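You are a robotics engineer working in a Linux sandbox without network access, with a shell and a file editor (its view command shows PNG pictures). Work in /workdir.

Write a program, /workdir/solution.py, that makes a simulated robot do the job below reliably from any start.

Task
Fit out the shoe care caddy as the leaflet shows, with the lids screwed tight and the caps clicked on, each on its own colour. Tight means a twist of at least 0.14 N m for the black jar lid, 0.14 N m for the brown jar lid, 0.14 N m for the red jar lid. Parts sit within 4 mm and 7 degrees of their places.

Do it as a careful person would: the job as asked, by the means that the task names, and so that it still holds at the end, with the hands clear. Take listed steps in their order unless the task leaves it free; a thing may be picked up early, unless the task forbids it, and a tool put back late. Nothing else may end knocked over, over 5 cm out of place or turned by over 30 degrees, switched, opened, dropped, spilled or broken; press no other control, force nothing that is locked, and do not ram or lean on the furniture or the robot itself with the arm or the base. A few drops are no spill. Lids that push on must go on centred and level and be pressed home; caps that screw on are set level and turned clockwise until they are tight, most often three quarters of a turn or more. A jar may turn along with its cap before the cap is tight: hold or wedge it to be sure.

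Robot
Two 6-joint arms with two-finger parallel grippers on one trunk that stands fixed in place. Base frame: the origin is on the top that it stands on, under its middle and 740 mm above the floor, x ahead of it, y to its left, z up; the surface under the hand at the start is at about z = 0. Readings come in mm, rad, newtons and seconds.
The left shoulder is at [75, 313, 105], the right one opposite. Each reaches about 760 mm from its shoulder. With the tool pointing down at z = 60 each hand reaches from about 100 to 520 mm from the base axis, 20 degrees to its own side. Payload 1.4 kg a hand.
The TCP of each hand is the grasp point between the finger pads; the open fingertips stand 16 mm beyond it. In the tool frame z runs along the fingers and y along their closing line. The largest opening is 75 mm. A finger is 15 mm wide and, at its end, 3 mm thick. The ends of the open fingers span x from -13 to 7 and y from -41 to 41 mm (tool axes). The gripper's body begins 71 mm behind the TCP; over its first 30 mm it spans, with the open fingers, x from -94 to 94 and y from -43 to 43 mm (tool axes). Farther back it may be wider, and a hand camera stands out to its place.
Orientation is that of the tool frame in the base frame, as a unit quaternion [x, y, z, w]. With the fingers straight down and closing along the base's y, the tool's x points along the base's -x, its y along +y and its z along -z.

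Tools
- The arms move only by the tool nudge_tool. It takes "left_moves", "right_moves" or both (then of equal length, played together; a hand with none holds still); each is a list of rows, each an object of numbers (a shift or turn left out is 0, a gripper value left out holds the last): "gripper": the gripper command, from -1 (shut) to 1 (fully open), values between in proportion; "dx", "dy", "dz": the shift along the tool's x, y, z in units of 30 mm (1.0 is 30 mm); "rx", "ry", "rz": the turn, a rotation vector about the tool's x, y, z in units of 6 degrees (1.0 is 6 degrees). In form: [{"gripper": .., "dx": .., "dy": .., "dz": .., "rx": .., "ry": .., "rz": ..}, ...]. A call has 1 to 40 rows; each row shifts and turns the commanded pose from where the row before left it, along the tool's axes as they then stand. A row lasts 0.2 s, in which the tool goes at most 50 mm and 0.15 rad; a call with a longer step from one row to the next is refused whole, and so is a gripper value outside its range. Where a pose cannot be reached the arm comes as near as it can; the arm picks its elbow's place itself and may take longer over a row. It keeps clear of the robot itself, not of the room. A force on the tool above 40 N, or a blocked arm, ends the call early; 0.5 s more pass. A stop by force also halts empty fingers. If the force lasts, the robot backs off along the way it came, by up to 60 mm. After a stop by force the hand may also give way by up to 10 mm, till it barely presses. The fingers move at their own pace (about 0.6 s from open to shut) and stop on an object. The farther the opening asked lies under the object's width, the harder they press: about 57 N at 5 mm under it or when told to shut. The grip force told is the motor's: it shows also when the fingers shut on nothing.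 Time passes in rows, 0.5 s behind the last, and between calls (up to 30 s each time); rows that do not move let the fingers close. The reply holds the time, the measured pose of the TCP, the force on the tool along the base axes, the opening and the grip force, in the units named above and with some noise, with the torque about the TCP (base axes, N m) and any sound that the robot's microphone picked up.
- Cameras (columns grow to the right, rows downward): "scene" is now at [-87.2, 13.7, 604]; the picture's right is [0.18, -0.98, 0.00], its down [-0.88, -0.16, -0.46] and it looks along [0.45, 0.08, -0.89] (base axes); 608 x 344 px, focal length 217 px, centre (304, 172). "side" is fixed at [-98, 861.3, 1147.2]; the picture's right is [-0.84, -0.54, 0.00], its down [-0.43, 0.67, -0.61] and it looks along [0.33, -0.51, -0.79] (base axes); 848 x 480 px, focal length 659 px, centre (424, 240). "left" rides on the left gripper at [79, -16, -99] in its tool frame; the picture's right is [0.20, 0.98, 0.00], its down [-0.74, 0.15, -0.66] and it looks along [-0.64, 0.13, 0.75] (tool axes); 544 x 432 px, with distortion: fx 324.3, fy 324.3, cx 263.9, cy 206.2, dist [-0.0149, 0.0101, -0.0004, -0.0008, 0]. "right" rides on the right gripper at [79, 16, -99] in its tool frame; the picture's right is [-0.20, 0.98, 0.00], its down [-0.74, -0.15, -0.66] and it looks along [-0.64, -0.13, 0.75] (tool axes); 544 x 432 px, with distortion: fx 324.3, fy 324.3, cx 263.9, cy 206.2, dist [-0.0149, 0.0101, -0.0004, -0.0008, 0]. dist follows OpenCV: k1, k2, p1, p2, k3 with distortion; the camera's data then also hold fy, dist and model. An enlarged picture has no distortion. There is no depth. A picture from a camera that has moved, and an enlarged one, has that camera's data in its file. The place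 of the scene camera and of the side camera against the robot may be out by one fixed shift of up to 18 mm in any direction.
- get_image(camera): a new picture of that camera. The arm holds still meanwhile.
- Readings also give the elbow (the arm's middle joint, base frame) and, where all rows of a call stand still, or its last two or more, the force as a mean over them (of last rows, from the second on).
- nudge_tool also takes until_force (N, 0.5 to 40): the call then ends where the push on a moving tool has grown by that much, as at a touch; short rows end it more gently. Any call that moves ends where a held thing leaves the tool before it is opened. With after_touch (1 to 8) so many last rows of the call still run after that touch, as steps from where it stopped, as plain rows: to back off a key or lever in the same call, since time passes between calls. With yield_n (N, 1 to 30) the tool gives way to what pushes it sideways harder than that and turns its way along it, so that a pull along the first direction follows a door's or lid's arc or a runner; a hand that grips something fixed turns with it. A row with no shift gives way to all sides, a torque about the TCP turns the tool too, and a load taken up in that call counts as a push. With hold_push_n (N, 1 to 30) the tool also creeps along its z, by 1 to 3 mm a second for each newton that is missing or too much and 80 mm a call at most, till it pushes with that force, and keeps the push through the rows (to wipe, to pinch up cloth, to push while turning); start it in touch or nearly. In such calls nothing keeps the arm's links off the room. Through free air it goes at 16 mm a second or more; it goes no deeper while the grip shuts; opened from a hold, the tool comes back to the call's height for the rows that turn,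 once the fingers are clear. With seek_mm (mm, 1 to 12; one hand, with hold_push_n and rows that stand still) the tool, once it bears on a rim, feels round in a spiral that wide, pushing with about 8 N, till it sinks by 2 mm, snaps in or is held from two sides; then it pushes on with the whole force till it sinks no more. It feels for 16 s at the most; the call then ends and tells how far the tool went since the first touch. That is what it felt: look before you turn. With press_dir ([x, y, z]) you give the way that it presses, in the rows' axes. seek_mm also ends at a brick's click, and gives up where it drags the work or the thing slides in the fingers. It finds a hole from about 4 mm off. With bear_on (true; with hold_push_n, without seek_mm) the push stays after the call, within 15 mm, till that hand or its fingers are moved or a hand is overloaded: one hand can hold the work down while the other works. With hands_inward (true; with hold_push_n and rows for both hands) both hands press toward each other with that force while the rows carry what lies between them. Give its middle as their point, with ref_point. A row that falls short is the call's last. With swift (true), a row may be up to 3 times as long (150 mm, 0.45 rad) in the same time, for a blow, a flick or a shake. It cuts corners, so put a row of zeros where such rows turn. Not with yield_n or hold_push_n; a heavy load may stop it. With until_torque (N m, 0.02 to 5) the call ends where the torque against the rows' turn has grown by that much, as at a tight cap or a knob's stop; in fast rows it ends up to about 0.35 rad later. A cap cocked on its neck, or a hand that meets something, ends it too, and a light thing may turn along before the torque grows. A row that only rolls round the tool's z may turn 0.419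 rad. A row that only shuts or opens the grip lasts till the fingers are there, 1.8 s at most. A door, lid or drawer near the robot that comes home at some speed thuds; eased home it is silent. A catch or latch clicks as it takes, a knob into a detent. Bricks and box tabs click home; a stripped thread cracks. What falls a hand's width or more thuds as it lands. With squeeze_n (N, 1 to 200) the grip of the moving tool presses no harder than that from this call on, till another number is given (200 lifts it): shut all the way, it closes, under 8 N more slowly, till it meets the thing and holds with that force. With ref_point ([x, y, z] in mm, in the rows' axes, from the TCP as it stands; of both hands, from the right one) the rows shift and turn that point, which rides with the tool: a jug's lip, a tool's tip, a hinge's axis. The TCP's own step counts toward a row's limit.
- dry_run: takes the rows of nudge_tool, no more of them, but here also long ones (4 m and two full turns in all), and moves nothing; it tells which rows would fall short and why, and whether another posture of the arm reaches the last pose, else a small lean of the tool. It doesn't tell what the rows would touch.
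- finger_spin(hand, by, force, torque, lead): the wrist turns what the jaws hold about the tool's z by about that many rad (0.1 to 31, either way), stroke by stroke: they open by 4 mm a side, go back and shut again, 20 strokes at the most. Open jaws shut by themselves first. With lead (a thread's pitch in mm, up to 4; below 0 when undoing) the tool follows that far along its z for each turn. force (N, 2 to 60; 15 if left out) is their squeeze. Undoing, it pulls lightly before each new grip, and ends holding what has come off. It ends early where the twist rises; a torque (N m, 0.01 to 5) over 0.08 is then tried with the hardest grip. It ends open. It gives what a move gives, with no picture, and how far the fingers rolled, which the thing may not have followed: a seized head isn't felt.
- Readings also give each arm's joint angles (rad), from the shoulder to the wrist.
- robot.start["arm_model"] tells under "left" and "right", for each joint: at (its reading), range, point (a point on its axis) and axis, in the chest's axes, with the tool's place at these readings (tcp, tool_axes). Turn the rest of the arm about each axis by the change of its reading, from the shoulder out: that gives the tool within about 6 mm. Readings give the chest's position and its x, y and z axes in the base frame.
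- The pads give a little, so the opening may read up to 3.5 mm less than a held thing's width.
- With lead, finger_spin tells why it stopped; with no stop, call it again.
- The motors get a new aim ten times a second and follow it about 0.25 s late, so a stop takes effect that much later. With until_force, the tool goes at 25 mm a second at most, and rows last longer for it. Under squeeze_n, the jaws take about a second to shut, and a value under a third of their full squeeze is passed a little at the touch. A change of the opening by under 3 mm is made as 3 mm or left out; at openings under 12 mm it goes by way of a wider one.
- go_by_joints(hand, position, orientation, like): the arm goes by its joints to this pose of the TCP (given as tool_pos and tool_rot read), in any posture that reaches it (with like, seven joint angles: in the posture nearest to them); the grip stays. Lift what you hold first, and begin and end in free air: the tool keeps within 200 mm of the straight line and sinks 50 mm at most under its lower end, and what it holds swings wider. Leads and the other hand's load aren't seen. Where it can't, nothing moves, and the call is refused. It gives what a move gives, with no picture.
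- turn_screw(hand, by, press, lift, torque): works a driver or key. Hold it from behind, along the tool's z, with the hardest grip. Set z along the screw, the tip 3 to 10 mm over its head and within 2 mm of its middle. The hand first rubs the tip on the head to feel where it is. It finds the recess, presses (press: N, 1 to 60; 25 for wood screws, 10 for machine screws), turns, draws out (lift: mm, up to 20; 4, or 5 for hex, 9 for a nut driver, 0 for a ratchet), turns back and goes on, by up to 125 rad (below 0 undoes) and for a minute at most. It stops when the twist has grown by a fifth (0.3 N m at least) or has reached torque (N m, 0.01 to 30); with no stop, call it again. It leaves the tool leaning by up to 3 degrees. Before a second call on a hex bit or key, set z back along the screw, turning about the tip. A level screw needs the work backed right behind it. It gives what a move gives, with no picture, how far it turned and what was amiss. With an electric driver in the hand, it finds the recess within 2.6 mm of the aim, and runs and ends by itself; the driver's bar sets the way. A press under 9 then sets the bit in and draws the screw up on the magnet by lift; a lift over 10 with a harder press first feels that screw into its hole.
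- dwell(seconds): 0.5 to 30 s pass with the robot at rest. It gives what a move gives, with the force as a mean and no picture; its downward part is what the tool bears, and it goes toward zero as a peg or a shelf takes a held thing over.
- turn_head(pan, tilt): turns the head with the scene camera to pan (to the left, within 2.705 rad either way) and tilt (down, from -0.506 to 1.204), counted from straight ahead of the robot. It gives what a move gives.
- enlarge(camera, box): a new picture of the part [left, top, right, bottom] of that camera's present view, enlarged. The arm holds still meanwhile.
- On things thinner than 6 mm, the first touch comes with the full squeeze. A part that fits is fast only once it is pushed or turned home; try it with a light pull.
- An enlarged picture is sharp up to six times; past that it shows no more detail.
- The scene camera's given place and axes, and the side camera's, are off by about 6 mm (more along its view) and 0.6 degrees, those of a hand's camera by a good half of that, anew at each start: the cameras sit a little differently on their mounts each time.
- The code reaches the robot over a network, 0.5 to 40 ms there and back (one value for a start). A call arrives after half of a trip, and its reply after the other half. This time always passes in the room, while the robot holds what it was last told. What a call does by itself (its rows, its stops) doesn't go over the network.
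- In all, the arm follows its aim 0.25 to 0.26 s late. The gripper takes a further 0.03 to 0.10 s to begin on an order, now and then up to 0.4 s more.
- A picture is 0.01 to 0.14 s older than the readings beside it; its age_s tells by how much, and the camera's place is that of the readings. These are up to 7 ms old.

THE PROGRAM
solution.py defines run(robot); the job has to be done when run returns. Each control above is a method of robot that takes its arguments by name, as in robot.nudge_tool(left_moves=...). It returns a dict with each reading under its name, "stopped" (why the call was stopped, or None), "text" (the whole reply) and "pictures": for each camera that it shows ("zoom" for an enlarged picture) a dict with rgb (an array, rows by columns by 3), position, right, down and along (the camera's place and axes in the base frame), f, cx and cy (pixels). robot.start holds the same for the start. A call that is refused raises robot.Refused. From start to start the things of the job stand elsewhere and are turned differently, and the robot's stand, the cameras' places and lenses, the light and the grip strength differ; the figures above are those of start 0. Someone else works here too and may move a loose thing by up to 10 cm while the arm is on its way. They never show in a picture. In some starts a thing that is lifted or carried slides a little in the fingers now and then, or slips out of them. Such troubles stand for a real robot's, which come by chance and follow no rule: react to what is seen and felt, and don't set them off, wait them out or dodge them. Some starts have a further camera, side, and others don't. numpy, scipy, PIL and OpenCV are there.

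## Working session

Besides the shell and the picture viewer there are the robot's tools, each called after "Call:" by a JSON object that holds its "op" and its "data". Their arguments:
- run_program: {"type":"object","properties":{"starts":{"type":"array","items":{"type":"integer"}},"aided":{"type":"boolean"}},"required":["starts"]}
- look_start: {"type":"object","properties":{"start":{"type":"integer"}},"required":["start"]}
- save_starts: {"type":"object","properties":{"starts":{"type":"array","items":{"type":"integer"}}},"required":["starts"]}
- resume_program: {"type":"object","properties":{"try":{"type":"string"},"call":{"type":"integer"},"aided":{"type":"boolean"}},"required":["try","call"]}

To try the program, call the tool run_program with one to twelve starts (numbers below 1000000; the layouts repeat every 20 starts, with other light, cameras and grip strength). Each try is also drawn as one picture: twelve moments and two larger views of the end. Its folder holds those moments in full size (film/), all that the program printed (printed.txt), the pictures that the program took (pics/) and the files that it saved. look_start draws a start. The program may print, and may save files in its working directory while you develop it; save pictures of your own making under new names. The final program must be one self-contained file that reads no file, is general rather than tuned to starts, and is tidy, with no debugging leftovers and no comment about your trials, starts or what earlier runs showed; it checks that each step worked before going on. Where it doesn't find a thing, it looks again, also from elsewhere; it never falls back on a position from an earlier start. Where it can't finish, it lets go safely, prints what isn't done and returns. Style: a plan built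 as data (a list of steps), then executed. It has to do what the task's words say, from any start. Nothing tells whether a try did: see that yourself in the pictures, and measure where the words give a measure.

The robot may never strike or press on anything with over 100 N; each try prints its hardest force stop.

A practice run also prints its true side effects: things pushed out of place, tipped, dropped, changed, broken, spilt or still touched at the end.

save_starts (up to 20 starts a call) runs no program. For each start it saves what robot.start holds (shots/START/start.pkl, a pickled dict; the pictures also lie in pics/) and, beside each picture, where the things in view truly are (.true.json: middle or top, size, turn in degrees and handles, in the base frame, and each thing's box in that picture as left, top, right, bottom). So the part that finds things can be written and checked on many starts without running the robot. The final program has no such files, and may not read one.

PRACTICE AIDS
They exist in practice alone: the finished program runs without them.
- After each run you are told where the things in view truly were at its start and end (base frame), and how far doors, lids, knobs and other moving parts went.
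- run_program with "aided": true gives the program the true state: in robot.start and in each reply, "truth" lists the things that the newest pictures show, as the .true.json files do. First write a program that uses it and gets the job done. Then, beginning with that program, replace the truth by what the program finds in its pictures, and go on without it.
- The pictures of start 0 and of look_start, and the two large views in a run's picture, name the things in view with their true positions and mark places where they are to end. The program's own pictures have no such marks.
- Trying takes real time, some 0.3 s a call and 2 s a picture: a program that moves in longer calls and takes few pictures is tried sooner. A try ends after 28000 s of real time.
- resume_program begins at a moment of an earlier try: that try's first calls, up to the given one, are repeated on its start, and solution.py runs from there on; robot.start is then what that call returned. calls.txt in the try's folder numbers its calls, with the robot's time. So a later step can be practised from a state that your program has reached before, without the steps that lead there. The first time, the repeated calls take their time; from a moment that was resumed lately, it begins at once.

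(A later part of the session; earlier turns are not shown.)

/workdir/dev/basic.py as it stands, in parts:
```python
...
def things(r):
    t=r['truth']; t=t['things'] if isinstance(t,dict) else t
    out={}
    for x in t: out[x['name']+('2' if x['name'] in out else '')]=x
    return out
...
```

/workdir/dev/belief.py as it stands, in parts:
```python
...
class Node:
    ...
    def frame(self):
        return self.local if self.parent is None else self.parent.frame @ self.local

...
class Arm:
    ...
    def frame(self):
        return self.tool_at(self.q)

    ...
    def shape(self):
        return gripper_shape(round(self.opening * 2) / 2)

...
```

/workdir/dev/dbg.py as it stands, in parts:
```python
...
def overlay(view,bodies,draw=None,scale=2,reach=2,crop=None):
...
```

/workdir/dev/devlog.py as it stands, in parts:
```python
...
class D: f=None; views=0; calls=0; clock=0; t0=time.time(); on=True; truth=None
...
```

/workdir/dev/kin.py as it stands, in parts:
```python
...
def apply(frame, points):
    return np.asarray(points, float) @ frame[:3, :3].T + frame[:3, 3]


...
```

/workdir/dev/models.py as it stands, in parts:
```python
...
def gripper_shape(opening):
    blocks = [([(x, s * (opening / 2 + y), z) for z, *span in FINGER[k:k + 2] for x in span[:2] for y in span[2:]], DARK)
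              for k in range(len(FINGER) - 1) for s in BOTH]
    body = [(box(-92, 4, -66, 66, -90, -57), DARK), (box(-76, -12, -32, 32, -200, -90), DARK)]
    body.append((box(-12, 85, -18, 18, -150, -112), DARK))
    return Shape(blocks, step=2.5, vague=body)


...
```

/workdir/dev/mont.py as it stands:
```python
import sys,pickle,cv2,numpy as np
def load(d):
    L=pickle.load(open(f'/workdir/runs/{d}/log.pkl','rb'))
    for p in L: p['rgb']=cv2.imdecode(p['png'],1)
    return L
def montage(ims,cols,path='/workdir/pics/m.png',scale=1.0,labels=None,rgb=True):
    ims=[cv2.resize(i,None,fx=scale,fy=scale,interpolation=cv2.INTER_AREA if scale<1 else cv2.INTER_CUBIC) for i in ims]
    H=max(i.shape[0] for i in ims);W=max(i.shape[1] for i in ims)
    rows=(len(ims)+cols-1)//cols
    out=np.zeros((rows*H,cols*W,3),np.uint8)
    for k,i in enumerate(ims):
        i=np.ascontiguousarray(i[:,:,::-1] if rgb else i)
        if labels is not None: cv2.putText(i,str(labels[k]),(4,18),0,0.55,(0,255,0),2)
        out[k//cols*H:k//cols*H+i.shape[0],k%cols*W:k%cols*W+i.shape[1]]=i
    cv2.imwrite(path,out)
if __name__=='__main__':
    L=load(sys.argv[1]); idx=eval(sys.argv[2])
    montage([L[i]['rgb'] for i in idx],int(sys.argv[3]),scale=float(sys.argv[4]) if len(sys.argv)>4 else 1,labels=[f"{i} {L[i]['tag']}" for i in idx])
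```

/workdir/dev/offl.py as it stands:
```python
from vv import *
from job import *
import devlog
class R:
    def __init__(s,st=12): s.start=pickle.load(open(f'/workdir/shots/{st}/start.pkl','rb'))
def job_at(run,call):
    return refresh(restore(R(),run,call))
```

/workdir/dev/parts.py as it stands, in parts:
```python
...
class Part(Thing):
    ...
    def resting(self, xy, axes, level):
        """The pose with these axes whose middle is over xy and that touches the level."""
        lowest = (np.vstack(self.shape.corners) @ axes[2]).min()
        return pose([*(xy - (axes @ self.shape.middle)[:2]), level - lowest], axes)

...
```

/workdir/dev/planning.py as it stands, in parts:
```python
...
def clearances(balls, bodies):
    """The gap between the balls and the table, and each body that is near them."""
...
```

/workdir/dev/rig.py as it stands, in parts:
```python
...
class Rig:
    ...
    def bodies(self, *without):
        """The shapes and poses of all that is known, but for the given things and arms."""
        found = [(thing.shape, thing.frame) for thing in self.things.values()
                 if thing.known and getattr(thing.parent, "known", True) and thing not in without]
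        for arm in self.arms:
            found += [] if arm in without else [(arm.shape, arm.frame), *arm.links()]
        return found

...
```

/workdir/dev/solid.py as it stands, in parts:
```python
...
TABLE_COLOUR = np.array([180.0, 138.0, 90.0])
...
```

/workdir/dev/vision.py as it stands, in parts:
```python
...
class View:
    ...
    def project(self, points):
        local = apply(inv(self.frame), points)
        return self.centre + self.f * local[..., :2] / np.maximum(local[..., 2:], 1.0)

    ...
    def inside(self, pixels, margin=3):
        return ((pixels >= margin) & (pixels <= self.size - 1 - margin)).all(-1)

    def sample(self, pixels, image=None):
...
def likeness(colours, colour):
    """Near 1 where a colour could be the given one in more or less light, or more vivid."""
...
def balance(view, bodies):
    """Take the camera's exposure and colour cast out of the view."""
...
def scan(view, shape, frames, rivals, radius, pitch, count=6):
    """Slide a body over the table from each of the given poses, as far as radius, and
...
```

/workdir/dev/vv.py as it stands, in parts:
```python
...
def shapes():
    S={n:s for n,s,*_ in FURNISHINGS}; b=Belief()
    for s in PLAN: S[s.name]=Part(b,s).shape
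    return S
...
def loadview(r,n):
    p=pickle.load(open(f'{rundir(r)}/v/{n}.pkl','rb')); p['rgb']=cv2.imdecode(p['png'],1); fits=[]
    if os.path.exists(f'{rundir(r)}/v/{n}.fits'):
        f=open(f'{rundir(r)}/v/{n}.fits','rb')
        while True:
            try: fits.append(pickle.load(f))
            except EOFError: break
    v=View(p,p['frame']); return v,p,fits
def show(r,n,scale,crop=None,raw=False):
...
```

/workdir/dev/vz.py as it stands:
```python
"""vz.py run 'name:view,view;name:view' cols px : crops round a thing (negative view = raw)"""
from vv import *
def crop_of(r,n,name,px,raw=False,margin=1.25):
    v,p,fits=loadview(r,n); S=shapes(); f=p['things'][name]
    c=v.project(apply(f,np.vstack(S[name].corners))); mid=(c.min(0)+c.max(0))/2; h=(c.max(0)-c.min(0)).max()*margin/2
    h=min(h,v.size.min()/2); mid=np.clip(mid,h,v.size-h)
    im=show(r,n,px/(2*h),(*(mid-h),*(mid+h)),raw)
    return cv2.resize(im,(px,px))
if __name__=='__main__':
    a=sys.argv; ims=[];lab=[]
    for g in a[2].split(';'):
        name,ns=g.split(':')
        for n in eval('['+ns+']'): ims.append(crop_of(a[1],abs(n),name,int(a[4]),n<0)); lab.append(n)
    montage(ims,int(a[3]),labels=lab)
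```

```bash
cd /workdir/dev; W=170 ./lg 035_start0 | grep -n -E 'brown lid|^view' | grep -B1 'brown lid' | head -50; python - <<'EOF'
import json
for t in json.load(open('/workdir/shots/0/pics/000_scene.true.json'))['things']:
    if 'lid' in t['name']: print(t)
EOF
```

```text
68:view 10 #11 cam=[-77.05 0.35 626.45] f=650
132: fit v10 brown lid: share 0.42 n 209 blur 10.8 d [29.7 -29.01 0.25] [-0.02 0. 0.03] chi 3.6
133: fit v10 brown lid: share 0.40 n 201 blur 10.8 d [7.98 -0.37 0.96] [13.86 -7.06 0.08] chi 2.2
134: spot brown lid 0.18 [287.68 -325.38 8.97] [0.12 0.24 0.96]
135: fit v10 brown lid: share 0.57 n 168 blur 9.9 d [12.89 -16.49 -0.] [-0. -0.02 -0.2] chi 1.8
136: fit v10 brown lid: share 0.61 n 130 blur 9.6 d [-6.81 -0.63 1.23] [-2.12 10.15 0.1] chi 1.7
137: spot brown lid 0.28 [324.08 -45.1 1.24] [-0.18 -0.04 0.98]
138: fit v10 brown lid: share 0.35 n 142 blur 10.9 d [-17.6 -6.79 20.78] [17.54 0.75 0.04] chi 6.5
139: spot brown lid 0.14 [231.3 -262.12 23.72] [0. 0.95 -0.3]
140: fit v10 brown lid: share 0.59 n 153 blur 10.9 d [1.13 -0.08 -1.36] [-12.23 -8.73 0.07] chi 2.0
141: fit v10 brown lid: share 0.66 n 105 blur 11.0 d [-1.43 -0. -2.78] [-10.82 2.49 -0.01] chi 1.5
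142: spot brown lid 0.53 [242.22 -292.41 29.62] [0. 0.92 0.39]
143: fit v10 brown lid: share 0.68 n 96 blur 10.9 d [0.81 -0.97 5.87] [12.53 -19.81 0.06] chi 3.1
144: fit v10 brown lid: share 0.73 n 97 blur 11.0 d [0.83 -0.53 -2.85] [1.35 -6.59 -0.] chi 0.9
145: spot brown lid 0.60 [231.75 -279.73 33.56] [-0.06 0.97 -0.23]
146: fit v10 brown lid: share 0.73 n 97 blur 11.0 d [0.01 -0.07 -0.33] [0.32 -0.74 -0.] chi 0.1
--
764:view 88 #309 cam=[322.72 -33.44 125.4] f=324
771:TROUBLE brown lid the brown lid can't be reached
--
782:view 92 #317 cam=[-97.48 6.08 624.4] f=799
783: fit v92 brown lid: share 0.63 n 87 blur 0.4 d [-0.1 -0.08 0.09] [-1.02 1.39 0.] chi 1.0
784: fit v92 brown lid: share 0.67 n 87 blur 6.9 d [-0.08 0.09 0.35] [-0.41 2. 0.] chi 0.5
--
793:view 97 #322 cam=[-97.54 6.02 624.29] f=800
795:TROUBLE brown lid the brown lid can't be reached
--
805:view 101 #328 cam=[-97.44 6.03 624.46] f=800
806: fit v101 brown lid: share 0.59 n 87 blur 0.3 d [-0.04 0.11 -0.11] [-0.1 0.1 -0.] chi 0.2
807: fit v101 brown lid: share 0.61 n 87 blur 6.9 d [-0. 0.18 0.05] [-0.01 0.35 -0.] chi 0.2
--
816:view 106 #333 cam=[-97.51 5.97 624.34] f=799
818:TROUBLE brown lid the brown lid can't be reached
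--
828:view 110 #339 cam=[-97.43 5.99 624.47] f=800
829: fit v110 brown lid: share 0.57 n 87 blur 0.3 d [-0.04 0.11 -0.1] [-0.06 0.09 -0.] chi 0.2
830: fit v110 brown lid: share 0.63 n 87 blur 6.9 d [0.06 0.15 0.08] [0.02 0.15 -0.] chi 0.2
--
839:view 115 #344 cam=[-97.48 5.93 624.38] f=799
841:TROUBLE brown lid the brown lid can't be reached
--
851:view 119 #350 cam=[-97.4 5.96 624.5] f=800
852: fit v119 brown lid: share 0.57 n 87 blur 0.2 d [-0.03 0.09 -0.08] [-0.03 0.06 -0.] chi 0.2
853: fit v119 brown lid: share 0.61 n 87 blur 6.9 d [0.09 0.12 0.07] [0.06 -0.04 -0.] chi 0.1
--
862:view 124 #355 cam=[-97.45 5.92 624.42] f=799
864:TROUBLE brown lid the brown lid can't be reached
--
874:view 128 #361 cam=[-97.38 5.94 624.52] f=800
875: fit v128 brown lid: share 0.60 n 87 blur 0.2 d [-0.02 0.08 -0.07] [-0.01 0.02 -0.] chi 0.1
{'name': 'black jar lid', 'centre': [264.0, -188.0, 16.0], 'size': [52.0, 52.0, 15.0], 'yaw': -77.0, 'tilt': 0, 'foot_top_z': [8.0, 23.0], 'box': [379, 165, 397, 182]}
{'name': 'brown jar lid', 'centre': [245.0, -287.0, 13.0], 'size': [52.0, 52.0, 15.0], 'yaw': -87.0, 'tilt': 14, 'foot_top_z': [-2.0, 29.0], 'box': [411, 176, 430, 194]}
{'name': 'red jar lid', 'centre': [279.0, -99.0, 16.0], 'size': [52.0, 52.0, 15.0], 'yaw': -90.0, 'tilt': 0, 'foot_top_z': [8.0, 23.0], 'box': [351, 156, 369, 173]}
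```

```bash
cd /workdir/dev; python vz.py 035_start0 "brown lid:-92,92" 2 400; python - <<'EOF'
from vv import *
import cv2
a=cv2.imread('/workdir/pics/m.png')
im=show('035_start0',10,1.3,raw=True)
montage([im],1)
b=cv2.imread('/workdir/pics/m.png'); w=max(a.shape[1],b.shape[1])
cv2.imwrite('/workdir/pics/m.png',np.vstack([np.pad(x,((0,0),(0,w-x.shape[1]),(0,0))) for x in (a,b)]))
EOF
```

```text
(no output)
```

View /workdir/pics/m.png

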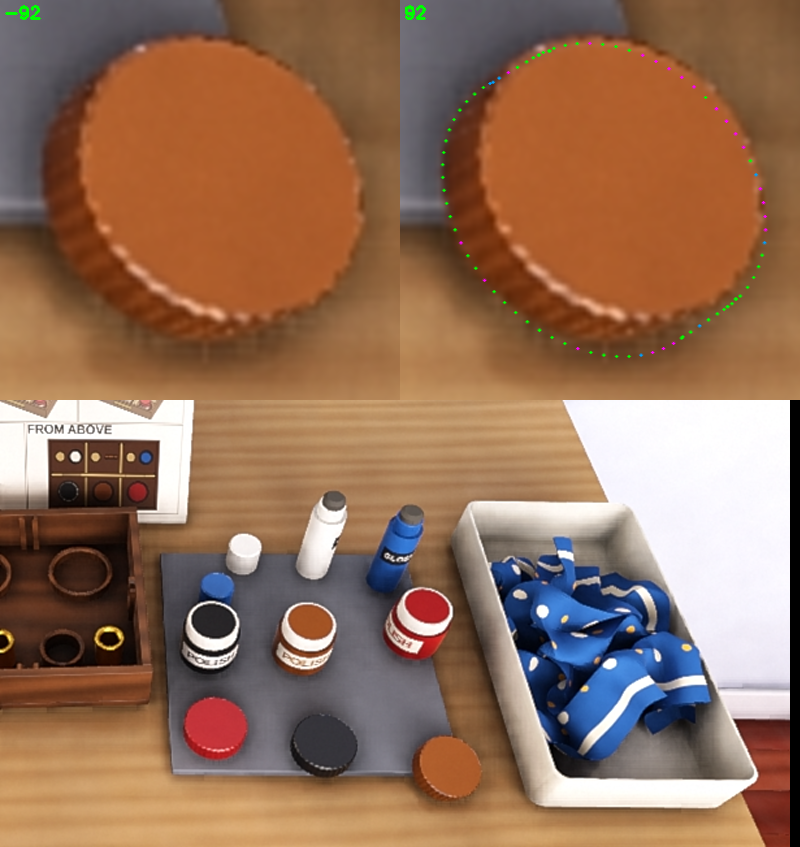

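```bash
cd /workdir/dev; ls ../runs/035_start0/ck; cat > q3.py <<'EOF'
from offl import *
import vision
j=job_at('035_start0',28); D.on=False
v,p,fits=loadview('035_start0',10)
for n,t in j.things.items():
    if n in p['things']: 
        if t.parent is None: t.local=p['things'][n]
    elif isinstance(t,Part) and t.kind not in (JAR,BOTTLE): t.known=False
j.head.local=v.frame; v.camera=j.head; balance(v,j.bodies())
part=j.things['brown lid']; part.known=False
print(TILES)
rivals=j.bodies()
frames=[part.resting(np.array(TILES[0]),np.eye(3),4)]
for f in scan(v,part.shape,frames,rivals,260,4,20):
    print(f[:3,3],v.inside(v.project(apply(f,part.skin))).all(),clearances(np.c_[apply(f,part.skin),np.zeros(len(part.skin))],rivals).min())
px=v.project(np.array([[245,-287,21.],[245,-240,8],[200,-287,0],[200,-350,0]])); c=v.sample(px); print(c)
for col in part.shape.palette: print(col,likeness(c,col))
print(likeness(c,TABLE_COLOUR))
EOF
OMP_NUM_THREADS=1 python q3.py
```

```text
115.pkl
156.pkl
195.pkl
25.pkl
310.pkl
322.pkl
333.pkl
344.pkl
355.pkl
366.pkl
377.pkl
48.pkl
71.pkl
94.pklTraceback (most recent call last):
  File "/workdir/dev/q3.py", line 3, in <module>
    j=job_at('035_start0',28); D.on=False
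  File "/workdir/dev/offl.py", line 7, in job_at
    return refresh(restore(R(),run,call))
                   ~~~~~~~^^^^^^^^^^^^^^
  File "/workdir/dev/devlog.py", line 53, in restore
    job,D.calls,D.views=pickle.load(open(glob.glob(f'/workdir/runs/{run}*/ck/{call}.pkl')[0],'rb'))
                                         ~~~~~~~~~~~~~~~~~~~~~~~~~~~~~~~~~~~~~~~~~~~~~~~~^^^
IndexError: list index out of range
```

```bash
cd /workdir/dev; sed -i "s/'035_start0',28/'035_start0',25/" q3.py; OMP_NUM_THREADS=1 python q3.py; W=170 ./lg 035_start0 | sed -n 120,146p
```

```text
[(390, -280), (215, -280), (390, 50), (215, 50), (390, 380), (215, 380)]
[ 246. -296.    4.] True -3.993782109531109
[318. -28.   4.] True -3.993093992379257
[ 410. -212.    4.] True -3.9912671044598786
[[180.06  99.04  45.3 ]
 [106.59 103.63 104.73]
 [194.31 148.52  92.43]
 [204.65 158.78  99.2 ]]
[130.  64.  27.] [0.75 0.   0.05 0.04]
[166.  89.  42.] [0.98 0.   0.14 0.11]
[0.34 0.05 0.99 0.97]
 spot blue bottle 0.36 [448.72 -278.34 23.11] [0. 1. 0.]
 fit v10 blue bottle: share 0.53 n 112 blur 10.0 d [-7.07 -3.27 -0.01] [-0. -0.02 0.01] chi 0.7
 fit v10 blue bottle: share 0.53 n 112 blur 10.0 d [-0.01 -0.02 -0.03] [-0. -0.01 -0.] chi 0.1
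 spot blue bottle 0.27 [442.9 -276.71 102.03] [-0. 0. -1.]
 fit v10 blue bottle: share 0.50 n 112 blur 10.1 d [16.77 8.66 -0.08] [-0.01 0.01 -0.02] chi 1.6
 fit v10 blue bottle: share 0.53 n 112 blur 10.0 d [0.12 0.05 -0.03] [-0. -0.01 -0.] chi 0.1
 spot blue bottle 0.27 [442.89 -276.71 102.03] [-0. 0. -1.]
 fit v10 blue bottle: share 0.88 n 151 blur 9.9 d [-0.09 -0.02 0.1] [-0.02 0.09 0.01] chi 0.6
 fit v10 black lid: share 0.92 n 231 blur 10.4 d [-2.37 -0.44 0.51] [-0.01 0.07 -0.02] chi 0.6
 fit v10 black lid: share 0.92 n 231 blur 10.4 d [0.07 0.02 0.51] [-0.01 0.07 0.01] chi 0.6
 spot black lid 0.67 [267.7 -196.41 8.51] [-0. -0. 1.]
 fit v10 black lid: share 0.92 n 231 blur 10.4 d [-0.01 -0. 0.51] [-0.01 0.07 0.01] chi 0.6
 fit v10 brown lid: share 0.42 n 209 blur 10.8 d [29.7 -29.01 0.25] [-0.02 0. 0.03] chi 3.6
 fit v10 brown lid: share 0.40 n 201 blur 10.8 d [7.98 -0.37 0.96] [13.86 -7.06 0.08] chi 2.2
 spot brown lid 0.18 [287.68 -325.38 8.97] [0.12 0.24 0.96]
 fit v10 brown lid: share 0.57 n 168 blur 9.9 d [12.89 -16.49 -0.] [-0. -0.02 -0.2] chi 1.8
 fit v10 brown lid: share 0.61 n 130 blur 9.6 d [-6.81 -0.63 1.23] [-2.12 10.15 0.1] chi 1.7
 spot brown lid 0.28 [324.08 -45.1 1.24] [-0.18 -0.04 0.98]
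 fit v10 brown lid: share 0.35 n 142 blur 10.9 d [-17.6 -6.79 20.78] [17.54 0.75 0.04] chi 6.5
 spot brown lid 0.14 [231.3 -262.12 23.72] [0. 0.95 -0.3]
 fit v10 brown lid: share 0.59 n 153 blur 10.9 d [1.13 -0.08 -1.36] [-12.23 -8.73 0.07] chi 2.0
 fit v10 brown lid: share 0.66 n 105 blur 11.0 d [-1.43 -0. -2.78] [-10.82 2.49 -0.01] chi 1.5
 spot brown lid 0.53 [242.22 -292.41 29.62] [0. 0.92 0.39]
 fit v10 brown lid: share 0.68 n 96 blur 10.9 d [0.81 -0.97 5.87] [12.53 -19.81 0.06] chi 3.1
 fit v10 brown lid: share 0.73 n 97 blur 11.0 d [0.83 -0.53 -2.85] [1.35 -6.59 -0.] chi 0.9
 spot brown lid 0.60 [231.75 -279.73 33.56] [-0.06 0.97 -0.23]
 fit v10 brown lid: share 0.73 n 97 blur 11.0 d [0.01 -0.07 -0.33] [0.32 -0.74 -0.] chi 0.1
```

```bash
cd /workdir/runs; for d in 035_start*; do echo $d $(stat -c %y $d/v/1.pkl | cut -c12-19) $(stat -c %y $d/log.txt | cut -c12-19) $(stat -c %y $d/calls.txt | cut -c12-19); done; tail -3 035_start2/calls.txt | cut -c1-200; awk '{print $3}' 035_start2/calls.txt | sort | uniq -c | sort -rn | head; head -3 035_start2/calls.txt | cut -c1-200
```

```text
035_start0 17:40:27 18:19:41 00:00:00
035_start1 17:40:27 17:47:54 00:00:00
035_start2 17:40:27 18:26:21 00:00:00
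035_start3 17:40:27 17:54:32 00:00:00
719 1291.2 s nudge_tool
720 1297.8 s nudge_tool
721 1298.5 s nudge_tool
    721 s
1 6.8 s nudge_tool
2 13.2 s nudge_tool
3 14.2 s turn_head
```

```bash
cd /workdir/dev; for s in 2 0; do grep -E '^(stroke|turning)' ../runs/035_start$s/log.txt | sed -E 's/ +/ /g' | cut -c1-100; done; W=200 ./lg 035_start2 | grep -B22 -m1 '^stroke 600' | grep -v -E '^ fit|^view'
```

```text
turning left cost 4.5 sweep 50 [ 0.26 0. -0.97]
stroke 50 twist -0.01 [-0.24 0.26 38.02] [219.0, -78.0, 31.0] y144 t0 [219.0, -78.0, 53.0] y-93 t0
stroke 100 twist 0.00 [-0.25 0.22 37.86] [219.0, -78.0, 31.0] y144 t0 [219.0, -78.0, 53.0] y-142 t0
stroke 150 twist 0.05 [-0.32 0.23 37.54] [219.0, -78.0, 31.0] y144 t0 [219.0, -78.0, 52.0] y168 t0
stroke 200 twist 0.03 [-0.18 0.16 36.88] [219.0, -78.0, 31.0] y142 t0 [219.0, -78.0, 52.0] y119 t0
stroke 250 twist 0.04 [-0.14 0.07 36.41] [219.0, -78.0, 31.0] y141 t0 [219.0, -78.0, 52.0] y69 t0
stroke 300 twist 0.05 [ 0.13 0.08 36.15] [219.0, -79.0, 31.0] y139 t0 [219.0, -79.0, 51.0] y19 t0
stroke 350 twist 0.06 [ 0.19 0.07 35.82] [219.0, -79.0, 31.0] y138 t0 [219.0, -79.0, 51.0] y-30 t0
stroke 400 twist 0.04 [-0.11 0.03 35.06] [219.0, -78.0, 31.0] y137 t0 [219.0, -78.0, 50.0] y-80 t0
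stroke 450 twist 0.06 [ 0.02 -0.16 34.73] [219.0, -78.0, 31.0] y134 t0 [219.0, -78.0, 50.0] y-130 t0
stroke 500 twist 0.13 [ 0.33 -0.04 35.08] [219.0, -79.0, 31.0] y94 t0 [219.0, -79.0, 50.0] y-179 t0
stroke 550 twist 0.18 [ 0.15 0.11 35.08] [219.0, -79.0, 31.0] y44 t0 [219.0, -79.0, 50.0] y132 t0
stroke 600 twist 0.15 [-0.08 -0.01 34.66] [219.0, -78.0, 31.0] y-5 t0 [219.0, -78.0, 50.0] y82 t0
stroke 650 twist 0.12 [-0.05 0.03 34.52] [219.0, -78.0, 31.0] y-55 t0 [219.0, -78.0, 50.0] y32 t0
stroke 700 twist 0.20 [ 0.04 -0.17 34.49] [219.0, -78.0, 31.0] y-105 t0 [219.0, -78.0, 50.0] y-18 t0
turning left cost 5.7 sweep 50 [ 0.09 0. -1. ]
stroke 50 twist 0.04 [-0. 0. 37.59] [301.0, -33.0, 31.0] y116 t0 [301.0, -33.0, 53.0] y78 t0
stroke 100 twist 0.04 [-0. 0. 37.18] [302.0, -32.0, 31.0] y116 t0 [302.0, -32.0, 53.0] y29 t0
stroke 150 twist 0.06 [-0.54 0.58 36.08] [302.0, -31.0, 31.0] y112 t0 [302.0, -31.0, 52.0] y-20 t0
stroke 200 twist -0.01 [ 0. 0.05 36.37] [301.0, -32.0, 31.0] y111 t0 [301.0, -32.0, 52.0] y-69 t0
stroke 250 twist 0.02 [ 0.21 -0.19 36.25] [302.0, -33.0, 31.0] y110 t0 [302.0, -33.0, 52.0] y-119 t0
stroke 300 twist 0.02 [-0.22 0.4 35.28] [302.0, -33.0, 31.0] y110 t0 [302.0, -33.0, 51.0] y-168 t0
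stroke 350 twist 0.06 [-0.27 0.08 34.63] [301.0, -33.0, 31.0] y109 t0 [301.0, -33.0, 51.0] y143 t0
stroke 400 twist 0.05 [-0.12 -0.59 34.14] [301.0, -33.0, 31.0] y109 t0 [301.0, -33.0, 50.0] y94 t0
stroke 450 twist 0.16 [-0.4 0.22 33.74] [301.0, -33.0, 31.0] y108 t0 [301.0, -33.0, 50.0] y44 t0
stroke 500 twist 0.25 [ 0.03 -0.06 34.28] [301.0, -32.0, 31.0] y67 t0 [301.0, -32.0, 50.0] y-7 t0
stroke 550 twist 0.14 [-0.13 0.28 34.2 ] [300.0, -32.0, 31.0] y19 t0 [300.0, -32.0, 50.0] y-56 t0
stroke 600 twist 0.12 [-0.15 0.45 34.31] [300.0, -32.0, 31.0] y-29 t0 [300.0, -32.0, 50.0] y-104 t0
stroke 650 twist 0.18 [-0.04 0.05 34.24] [300.0, -32.0, 31.0] y-76 t0 [300.0, -32.0, 50.0] y-152 t0
turning left cost 4.9 sweep 50 [ 0.17 0. -0.98]
stroke 50 twist 0.01 [ 0. 0. 37.59] [384.0, 15.0, 31.0] y151 t0 [384.0, 15.0, 53.0] y151 t0
stroke 100 twist 0.05 [ 0. 0. 37.18] [384.0, 15.0, 31.0] y150 t0 [384.0, 15.0, 53.0] y101 t0
stroke 150 twist 0.03 [ 0. 0. 36.77] [384.0, 15.0, 31.0] y149 t0 [384.0, 15.0, 52.0] y51 t0
stroke 200 twist 0.05 [ 0. 0. 36.36] [384.0, 15.0, 31.0] y148 t0 [384.0, 15.0, 52.0] y2 t0
stroke 250 twist 0.04 [ 0. 0. 35.94] [383.0, 15.0, 31.0] y147 t0 [383.0, 15.0, 52.0] y-48 t0
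stroke 300 twist 0.04 [ 0. 0. 35.53] [384.0, 15.0, 31.0] y147 t0 [384.0, 15.0, 51.0] y-98 t0
stroke 350 twist 0.04 [ 0. 0. 35.12] [384.0, 15.0, 31.0] y147 t0 [384.0, 15.0, 51.0] y-147 t0
stroke 400 twist 0.03 [ 0. 0. 34.71] [385.0, 15.0, 31.0] y146 t0 [385.0, 15.0, 50.0] y163 t0
stroke 450 twist 0.18 [ 0. 0. 34.3] [385.0, 15.0, 31.0] y146 t0 [385.0, 15.0, 50.0] y115 t0
stroke 500 twist 0.16 [ 0. 0. 34.3] [384.0, 16.0, 31.0] y108 t0 [384.0, 16.0, 50.0] y66 t0
stroke 550 twist 0.17 [ 0. 0. 34.3] [384.0, 16.0, 31.0] y61 t0 [384.0, 16.0, 50.0] y19 t0
turning left cost 5.5 sweep 50 [ 0.34 0. -0.94]
stroke 50 twist 0.07 [-0.1 -0.17 38.16] [448.0, 17.0, 31.0] y-32 t0 [448.0, 17.0, 53.0] y-77 t0
stroke 100 twist 0.01 [ 0.01 -0.03 37.82] [448.0, 17.0, 31.0] y-34 t0 [448.0, 17.0, 53.0] y-126 t0
stroke 150 twist 0.07 [-0.5 -0.75 37.51] [449.0, 16.0, 31.0] y-37 t0 [449.0, 16.0, 52.0] y-176 t0
stroke 200 twist 0.01 [-0.75 -0.92 37.1 ] [449.0, 15.0, 31.0] y-38 t0 [449.0, 15.0, 52.0] y134 t0
stroke 250 twist 0.03 [-0.55 -0.84 36.68] [449.0, 15.0, 31.0] y-39 t0 [449.0, 15.0, 52.0] y85 t0
stroke 300 twist 0.07 [-0.42 -0.65 36.36] [449.0, 16.0, 31.0] y-42 t0 [449.0, 16.0, 51.0] y36 t0
stroke 350 twist 0.04 [-0.16 -0.57 36.14] [450.0, 16.0, 31.0] y-43 t0 [450.0, 16.0, 51.0] y-14 t0
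stroke 400 twist 0.02 [-0.1 -0.59 35.67] [450.0, 16.0, 31.0] y-43 t0 [450.0, 16.0, 50.0] y-64 t0
stroke 450 twist 0.18 [-0.44 -0.07 34.54] [450.0, 16.0, 31.0] y-44 t0 [450.0, 16.0, 50.0] y-113 t0
stroke 500 twist 0.23 [-0.61 -0.25 34.53] [450.0, 16.0, 31.0] y-75 t0 [450.0, 16.0, 50.0] y-162 t0
stroke 550 twist 0.31 [-0.61 -0.17 34.64] [450.0, 15.0, 31.0] y-125 t0 [450.0, 15.0, 50.0] y148 t0
stroke 500 twist 0.13 [0.33 -0.04 35.08] [219.0, -79.0, 31.0] y94 t0 [219.0, -79.0, 50.0] y-179 t0
#259 t=484.4 l n=1 {'squeeze_n': 200} g=0.0 tool=[206.65 -77.55 60.87] F=[0.5 -1.4 1.] M=[0. -0.05 -0.01] w=50.4 ff=60.4 
#260 t=485.5 l n=3 tool=[206.34 -74.64 55.52] F=[-3.2 0.3 24.7] M=[-0.25 -0.09 -0.02] w=50.4 ff=59.8 
#261 t=488.9 l n=14 tool=[208.96 -74.68 56.11] F=[-1.1 1.6 24.5] M=[-0.22 0.03 0.17] w=50.4 ff=59.3 
#262 t=489.8 l n=2 tool=[209.51 -77.49 60.98] F=[-0.3 2.3 -0.2] M=[-0.03 0.02 0.04] w=50.4 ff=60.2 
#263 t=490.7 l n=1 g=59.0 tool=[209.04 -77.48 60.71] F=[0. 0.2 -1.4] M=[-0.02 0.03 -0.01] w=59.4 ff=0.1 
#264 t=493.4 l n=10 tool=[207.14 -78.1 61.62] F=[0.7 -2.3 -0.3] M=[-0.04 0. -0.01] w=59.4 ff=0.0 
stroke 550 twist 0.18 [0.15 0.11 35.08] [219.0, -79.0, 31.0] y44 t0 [219.0, -79.0, 50.0] y132 t0
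#266 t=496.4 l n=1 {'squeeze_n': 200} g=0.0 tool=[206.7 -78.09 60.97] F=[-1.1 0.5 -1.2] M=[0.01 -0.02 0.01] w=50.5 ff=60.1 
#267 t=497.7 l n=3 tool=[207.06 -75.18 55.91] F=[-2.3 1.3 24.1] M=[-0.01 -0.19 0.02] w=50.5 ff=59.6 
#268 t=501.0 l n=14 tool=[209.87 -75.2 56.12] F=[-1. 1.6 23.7] M=[-0.17 -0.03 0.14] w=50.5 ff=59.6 
#269 t=501.9 l n=2 tool=[210.73 -76.6 61.33] F=[-0.6 1.3 -1.] M=[-0.02 0.02 0.05] w=50.5 ff=59.6 
#270 t=502.9 l n=1 g=59.0 tool=[210.45 -76.09 60.57] F=[1.5 -0.9 0.5] M=[-0.04 0.02 0.01] w=59.5 ff=0.1 
#271 t=505.4 l n=10 tool=[207.5 -78.68 61.1] F=[-0.2 1.7 -0.6] M=[-0.04 0.01 0.04] w=59.5 ff=0.0 
stroke 600 twist 0.15 [-0.08 -0.01 34.66] [219.0, -78.0, 31.0] y-5 t0 [219.0, -78.0, 50.0] y82 t0
```

```bash
cd /workdir/dev; for s in 2 0; do W=130 ./lg 035_start$s | grep -B3 '^seated' | grep -E '^ fit|^seated' | awk '/^ fit/{split($0,a,":"); n=a[1]; sub(/^ fit v[0-9]+ /,"",n); split(a[2],b," "); s=s" "n" "b[2]"/"b[4]";"; next} {print $0" |"s; s=""}'; done
```

```text
seated first divider [-0.19 -0.35 0.07 0.12 0.04 0.17] | caddy 0.90/675; first divider 0.93/119;
seated second divider [-0.08 -0.16 0.05 0.02 0.03 0.23] | caddy 0.90/703; second divider 0.97/130;
seated handle panel [-0.27 0.43 0.1 -0. -0.18 0.01] | caddy 0.85/706; handle panel 0.99/67;
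seated black jar [0.01 0.35 0.08 -0.25 -0.03 0.] | caddy 0.83/344; black jar 0.90/182;
seated brown jar [-0.06 -0.36 0.06 0.22 0.01 0.] | caddy 0.69/168; caddy 0.69/168; brown jar 0.79/81;
seated red jar [0.32 0.29 -0.22 0.16 0.13 -0.] | caddy 0.81/360; red jar 0.93/170;
seated black lid [-2.47 1.54 6.01 0.1 -0.31 0.] | caddy 0.82/586; black lid 0.42/168; black lid 0.55/171;
seated brown lid [-0.86 -0.09 0.11 0.31 -0.35 0.] | caddy 0.81/815; brown lid 0.72/219;
seated red lid [-3.92 0.81 5.87 0.64 -0.6 0.] | caddy 0.73/612; red lid 0.69/167; red lid 0.81/181;
seated white bottle [-0.31 -0.25 0.07 0.46 -0.41 -0.] | caddy 0.83/551; white bottle 0.95/114;
seated blue bottle [0.29 -0.13 0.2 -0.09 0.59 -0.] | caddy 0.81/389; blue bottle 0.69/128; blue bottle 0.77/130;
seated white cap [-2.98 -0.02 3.85 0.79 -1.38 0.] | caddy 0.82/685; white cap 0.69/55; white cap 1.00/54;
seated blue cap [-0. 0.14 0. -0.01 -0.14 -0.] | caddy 0.81/201; blue cap 0.87/93;
seated black dauber [-0.35 -0.03 0.09 -0.1 -0.47 0.] | caddy 0.87/265; black dauber 0.56/76; black dauber 0.58/80;
seated brown dauber [-0.14 0.02 0.02 -0.12 -0.25 -0.] | caddy 0.81/815; brown dauber 0.82/97;
seated red dauber [-0.3 0.19 0.09 -0.24 -0.6 -0.] | caddy 0.83/491; red dauber 0.75/110;
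seated shoe horn [0.29 -0.11 0.1 -0.04 0.5 -0.08] | caddy 0.82/600; shoe horn 0.88/60;
seated first divider [0.09 -0.01 -0.01 0.4 0.16 0.03] | caddy 0.80/696; first divider 0.98/122;
seated second divider [-0.04 0.19 0.01 0.01 0.05 0.13] | caddy 0.78/712; second divider 0.97/126;
seated handle panel [0.04 -0.36 0.03 0.32 0.1 0.07] | caddy 0.77/794; handle panel 0.92/140;
seated black jar [0.55 -0.07 0.15 0.21 0.51 -0.] | caddy 0.70/296; caddy 0.70/296; black jar 0.89/128;
seated brown jar [0.07 -0. 0.12 0.16 -0.04 -0.] | brown jar 0.86/218;
seated brown jar [-0.02 -0.3 0.08 0.26 -0.05 -0.] | caddy 0.77/148; brown jar 0.77/83;
seated red jar [0.02 -0.03 0.12 0.17 -0.35 0.] | red jar 0.91/211;
seated red jar [0.28 -0.13 -0.09 0.38 -0.07 -0.] | caddy 0.79/255; red jar 0.92/128;
seated black lid [-0.46 0.25 1.4 0.6 -3.29 -0.] | caddy 0.68/265; black lid 0.47/94; black lid 0.66/94;
```

```bash
cd /workdir/dev; W=150 ./lg 035_start2 | grep -B7 -E '^seated (black lid|red lid|white cap)' | grep -v '^lower'; grep -n 'def overlay' -A22 dbg.py
```

```text
#177 t=342.7 r n=1 g=59.0 tool=[207.39 -80.46 70.18] F=[-1.1 0.1 -0.6] M=[0.03 -0.01 0.] w=58.6 ff=0.1 
#178 t=345.1 r n=8 tool=[208.27 -82.6 109.47] F=[-0.6 0.3 1.] M=[-0.01 -0.02 -0.06] w=58.6 ff=0.0 
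view 69 #179 cam=[169.09 -8.15 214.23] f=324
 fit v69 caddy: share 0.82 n 586 blur 4.4 d [0.54 -0.51 -0.16] [0.12 0.01 -0.06] chi 0.7
 fit v69 black lid: share 0.42 n 168 blur 1.0 d [0.57 -0.82 0.57] [-0.24 -0.12 0.04] chi 2.4
 fit v69 black lid: share 0.55 n 171 blur 4.4 d [-2.91 1.93 6.78] [0.43 0.2 -0.02] chi 2.8
seated black lid [-2.47 1.54 6.01 0.1 -0.31 0.]
--
#433 t=814.4 r n=1 g=59.0 tool=[374.3 13.5 69.29] F=[0. -0.6 0.1] M=[0.03 -0.01 0.01] w=58.8 ff=0.1 
#434 t=816.5 r n=8 tool=[374.37 15.25 109.5] F=[-0.2 -0.7 -0.3] M=[0.05 0.01 -0.03] w=58.8 ff=0.1 
view 114 #435 cam=[362.71 98.96 213.94] f=324
 fit v114 caddy: share 0.73 n 612 blur 4.2 d [0.1 0.46 0.12] [0.2 0.18 -0.17] chi 1.2
 fit v114 red lid: share 0.69 n 167 blur 1.0 d [0.4 0.15 0.45] [-0.06 -0.41 -0.01] chi 1.5
 fit v114 red lid: share 0.81 n 181 blur 4.3 d [-4.41 0.9 6.51] [0.85 -0.16 0.02] chi 3.0
seated red lid [-3.92 0.81 5.87 0.64 -0.6 0.]
--
#601 t=1101.1 r n=2 tool=[182.67 7.12 108.92] F=[-0.7 -1.4 6.] M=[0.02 0.01 0.] w=28.8 ff=59.3 
#602 t=1102.0 r n=1 g=36.8 tool=[183.01 8.8 107.24] F=[-0.3 -1.5 -1.7] M=[-0.03 0.03 0.05] w=36.8 ff=0.1 
#603 t=1104.0 r n=7 tool=[185.54 1.38 143.82] F=[-0.8 -0.7 -1.3] M=[0. 0. -0.04] w=36.8 ff=0.1 
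view 154 #604 cam=[186.76 -99.52 232.44] f=324
 fit v154 caddy: share 0.82 n 685 blur 3.6 d [0.49 -0.53 0.29] [0.23 -0.11 -0.19] chi 1.3
 fit v154 white cap: share 0.69 n 55 blur 1.1 d [0.27 0.31 0.3] [-0.05 0.05 -0.01] chi 1.0
 fit v154 white cap: share 1.00 n 54 blur 4.6 d [-3.2 -0.07 4.08] [0.82 -1.42 0.02] chi 2.1
seated white cap [-2.98 -0.02 3.85 0.79 -1.38 0.]
5:def overlay(view,bodies,draw=None,scale=2,reach=2,crop=None):
6-    im=cv2.resize(view.rgb,None,fx=scale,fy=scale,interpolation=cv2.INTER_CUBIC)
7-    for k,(s,f) in enumerate(bodies):
8-        if draw is not None and k not in draw: continue
9-        e=expected_edges(view,s,f,bodies[:k]+bodies[k+1:])
10-        if len(e[0])==0: continue
11-        px=view.project(apply(f,e[0])); found,q,_=find_edges(view,f,e,reach)
12-        for p,ff,qq in zip(px,found,q):
13-            c=(0,255,0) if qq>0 and abs(ff)<1.2 else (0,160,255) if qq>0 else (255,0,255)
14-            cv2.circle(im,tuple(np.round(((p+0.5)*scale-0.5)*16).astype(int)),16,c,-1,cv2.LINE_AA,4)
15-    if crop is not None: im=im[int(crop[1]*scale):int(crop[3]*scale),int(crop[0]*scale):int(crop[2]*scale)]
16-    return im
17-def render(view,bodies,k=2):
18-    u,v=np.meshgrid(np.arange(0,view.size[0],k),np.arange(0,view.size[1],k))
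19-    r=view.rays(np.c_[u.ravel(),v.ravel()]); out=[]
20-    for i in range(0,len(r),8000): out.append(trace(bodies,view.frame[:3,3],r[i:i+8000])[1])
21-    return np.vstack(out).reshape(u.shape+(3,)).clip(0,255).astype(np.uint8)
22-def tthings(t):
23-    t=t['things'] if isinstance(t,dict) else t
24-    out={}
25-    for x in t: out[x['name']+('2' if x['name'] in out else '')]=x
26-    return out
27-def ortho(view,frame,z,x0,x1,y0,y1,res=4):
```

```bash
cd /workdir/dev; cat > q4.py <<'EOF'
from vv import *
ims=[]
for n,name in ((69,'black lid'),(114,'red lid'),(154,'white cap')):
    v,p,fits=loadview('035_start2',n); S=shapes()
    B={k:(S[k],f) for k,f in p['things'].items()}
    for h,(f,o,_) in p['arms'].items(): B[h]=(gripper_shape(round(o)),f)
    balance(v,list(B.values()))
    fs=[x for x in fits if x[0]==name]
    c=v.project(apply(B[name][1],np.vstack(S[name].corners))); mid=(c.min(0)+c.max(0))/2; h=(c.max(0)-c.min(0)).max()*0.75
    for k,f in enumerate([None]+fs):
        if f: B[name]=(S[name],v.frame@f[1])
        im=overlay(v,list(B.values()),draw=[list(B).index(name)] if f else [],scale=380/(2*h),crop=(*(mid-h),*(mid+h)))
        ims.append(cv2.resize(im,(380,380)))
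montage(ims,3)
EOF
OMP_NUM_THREADS=1 python q4.py
```

```text
(no output)
```

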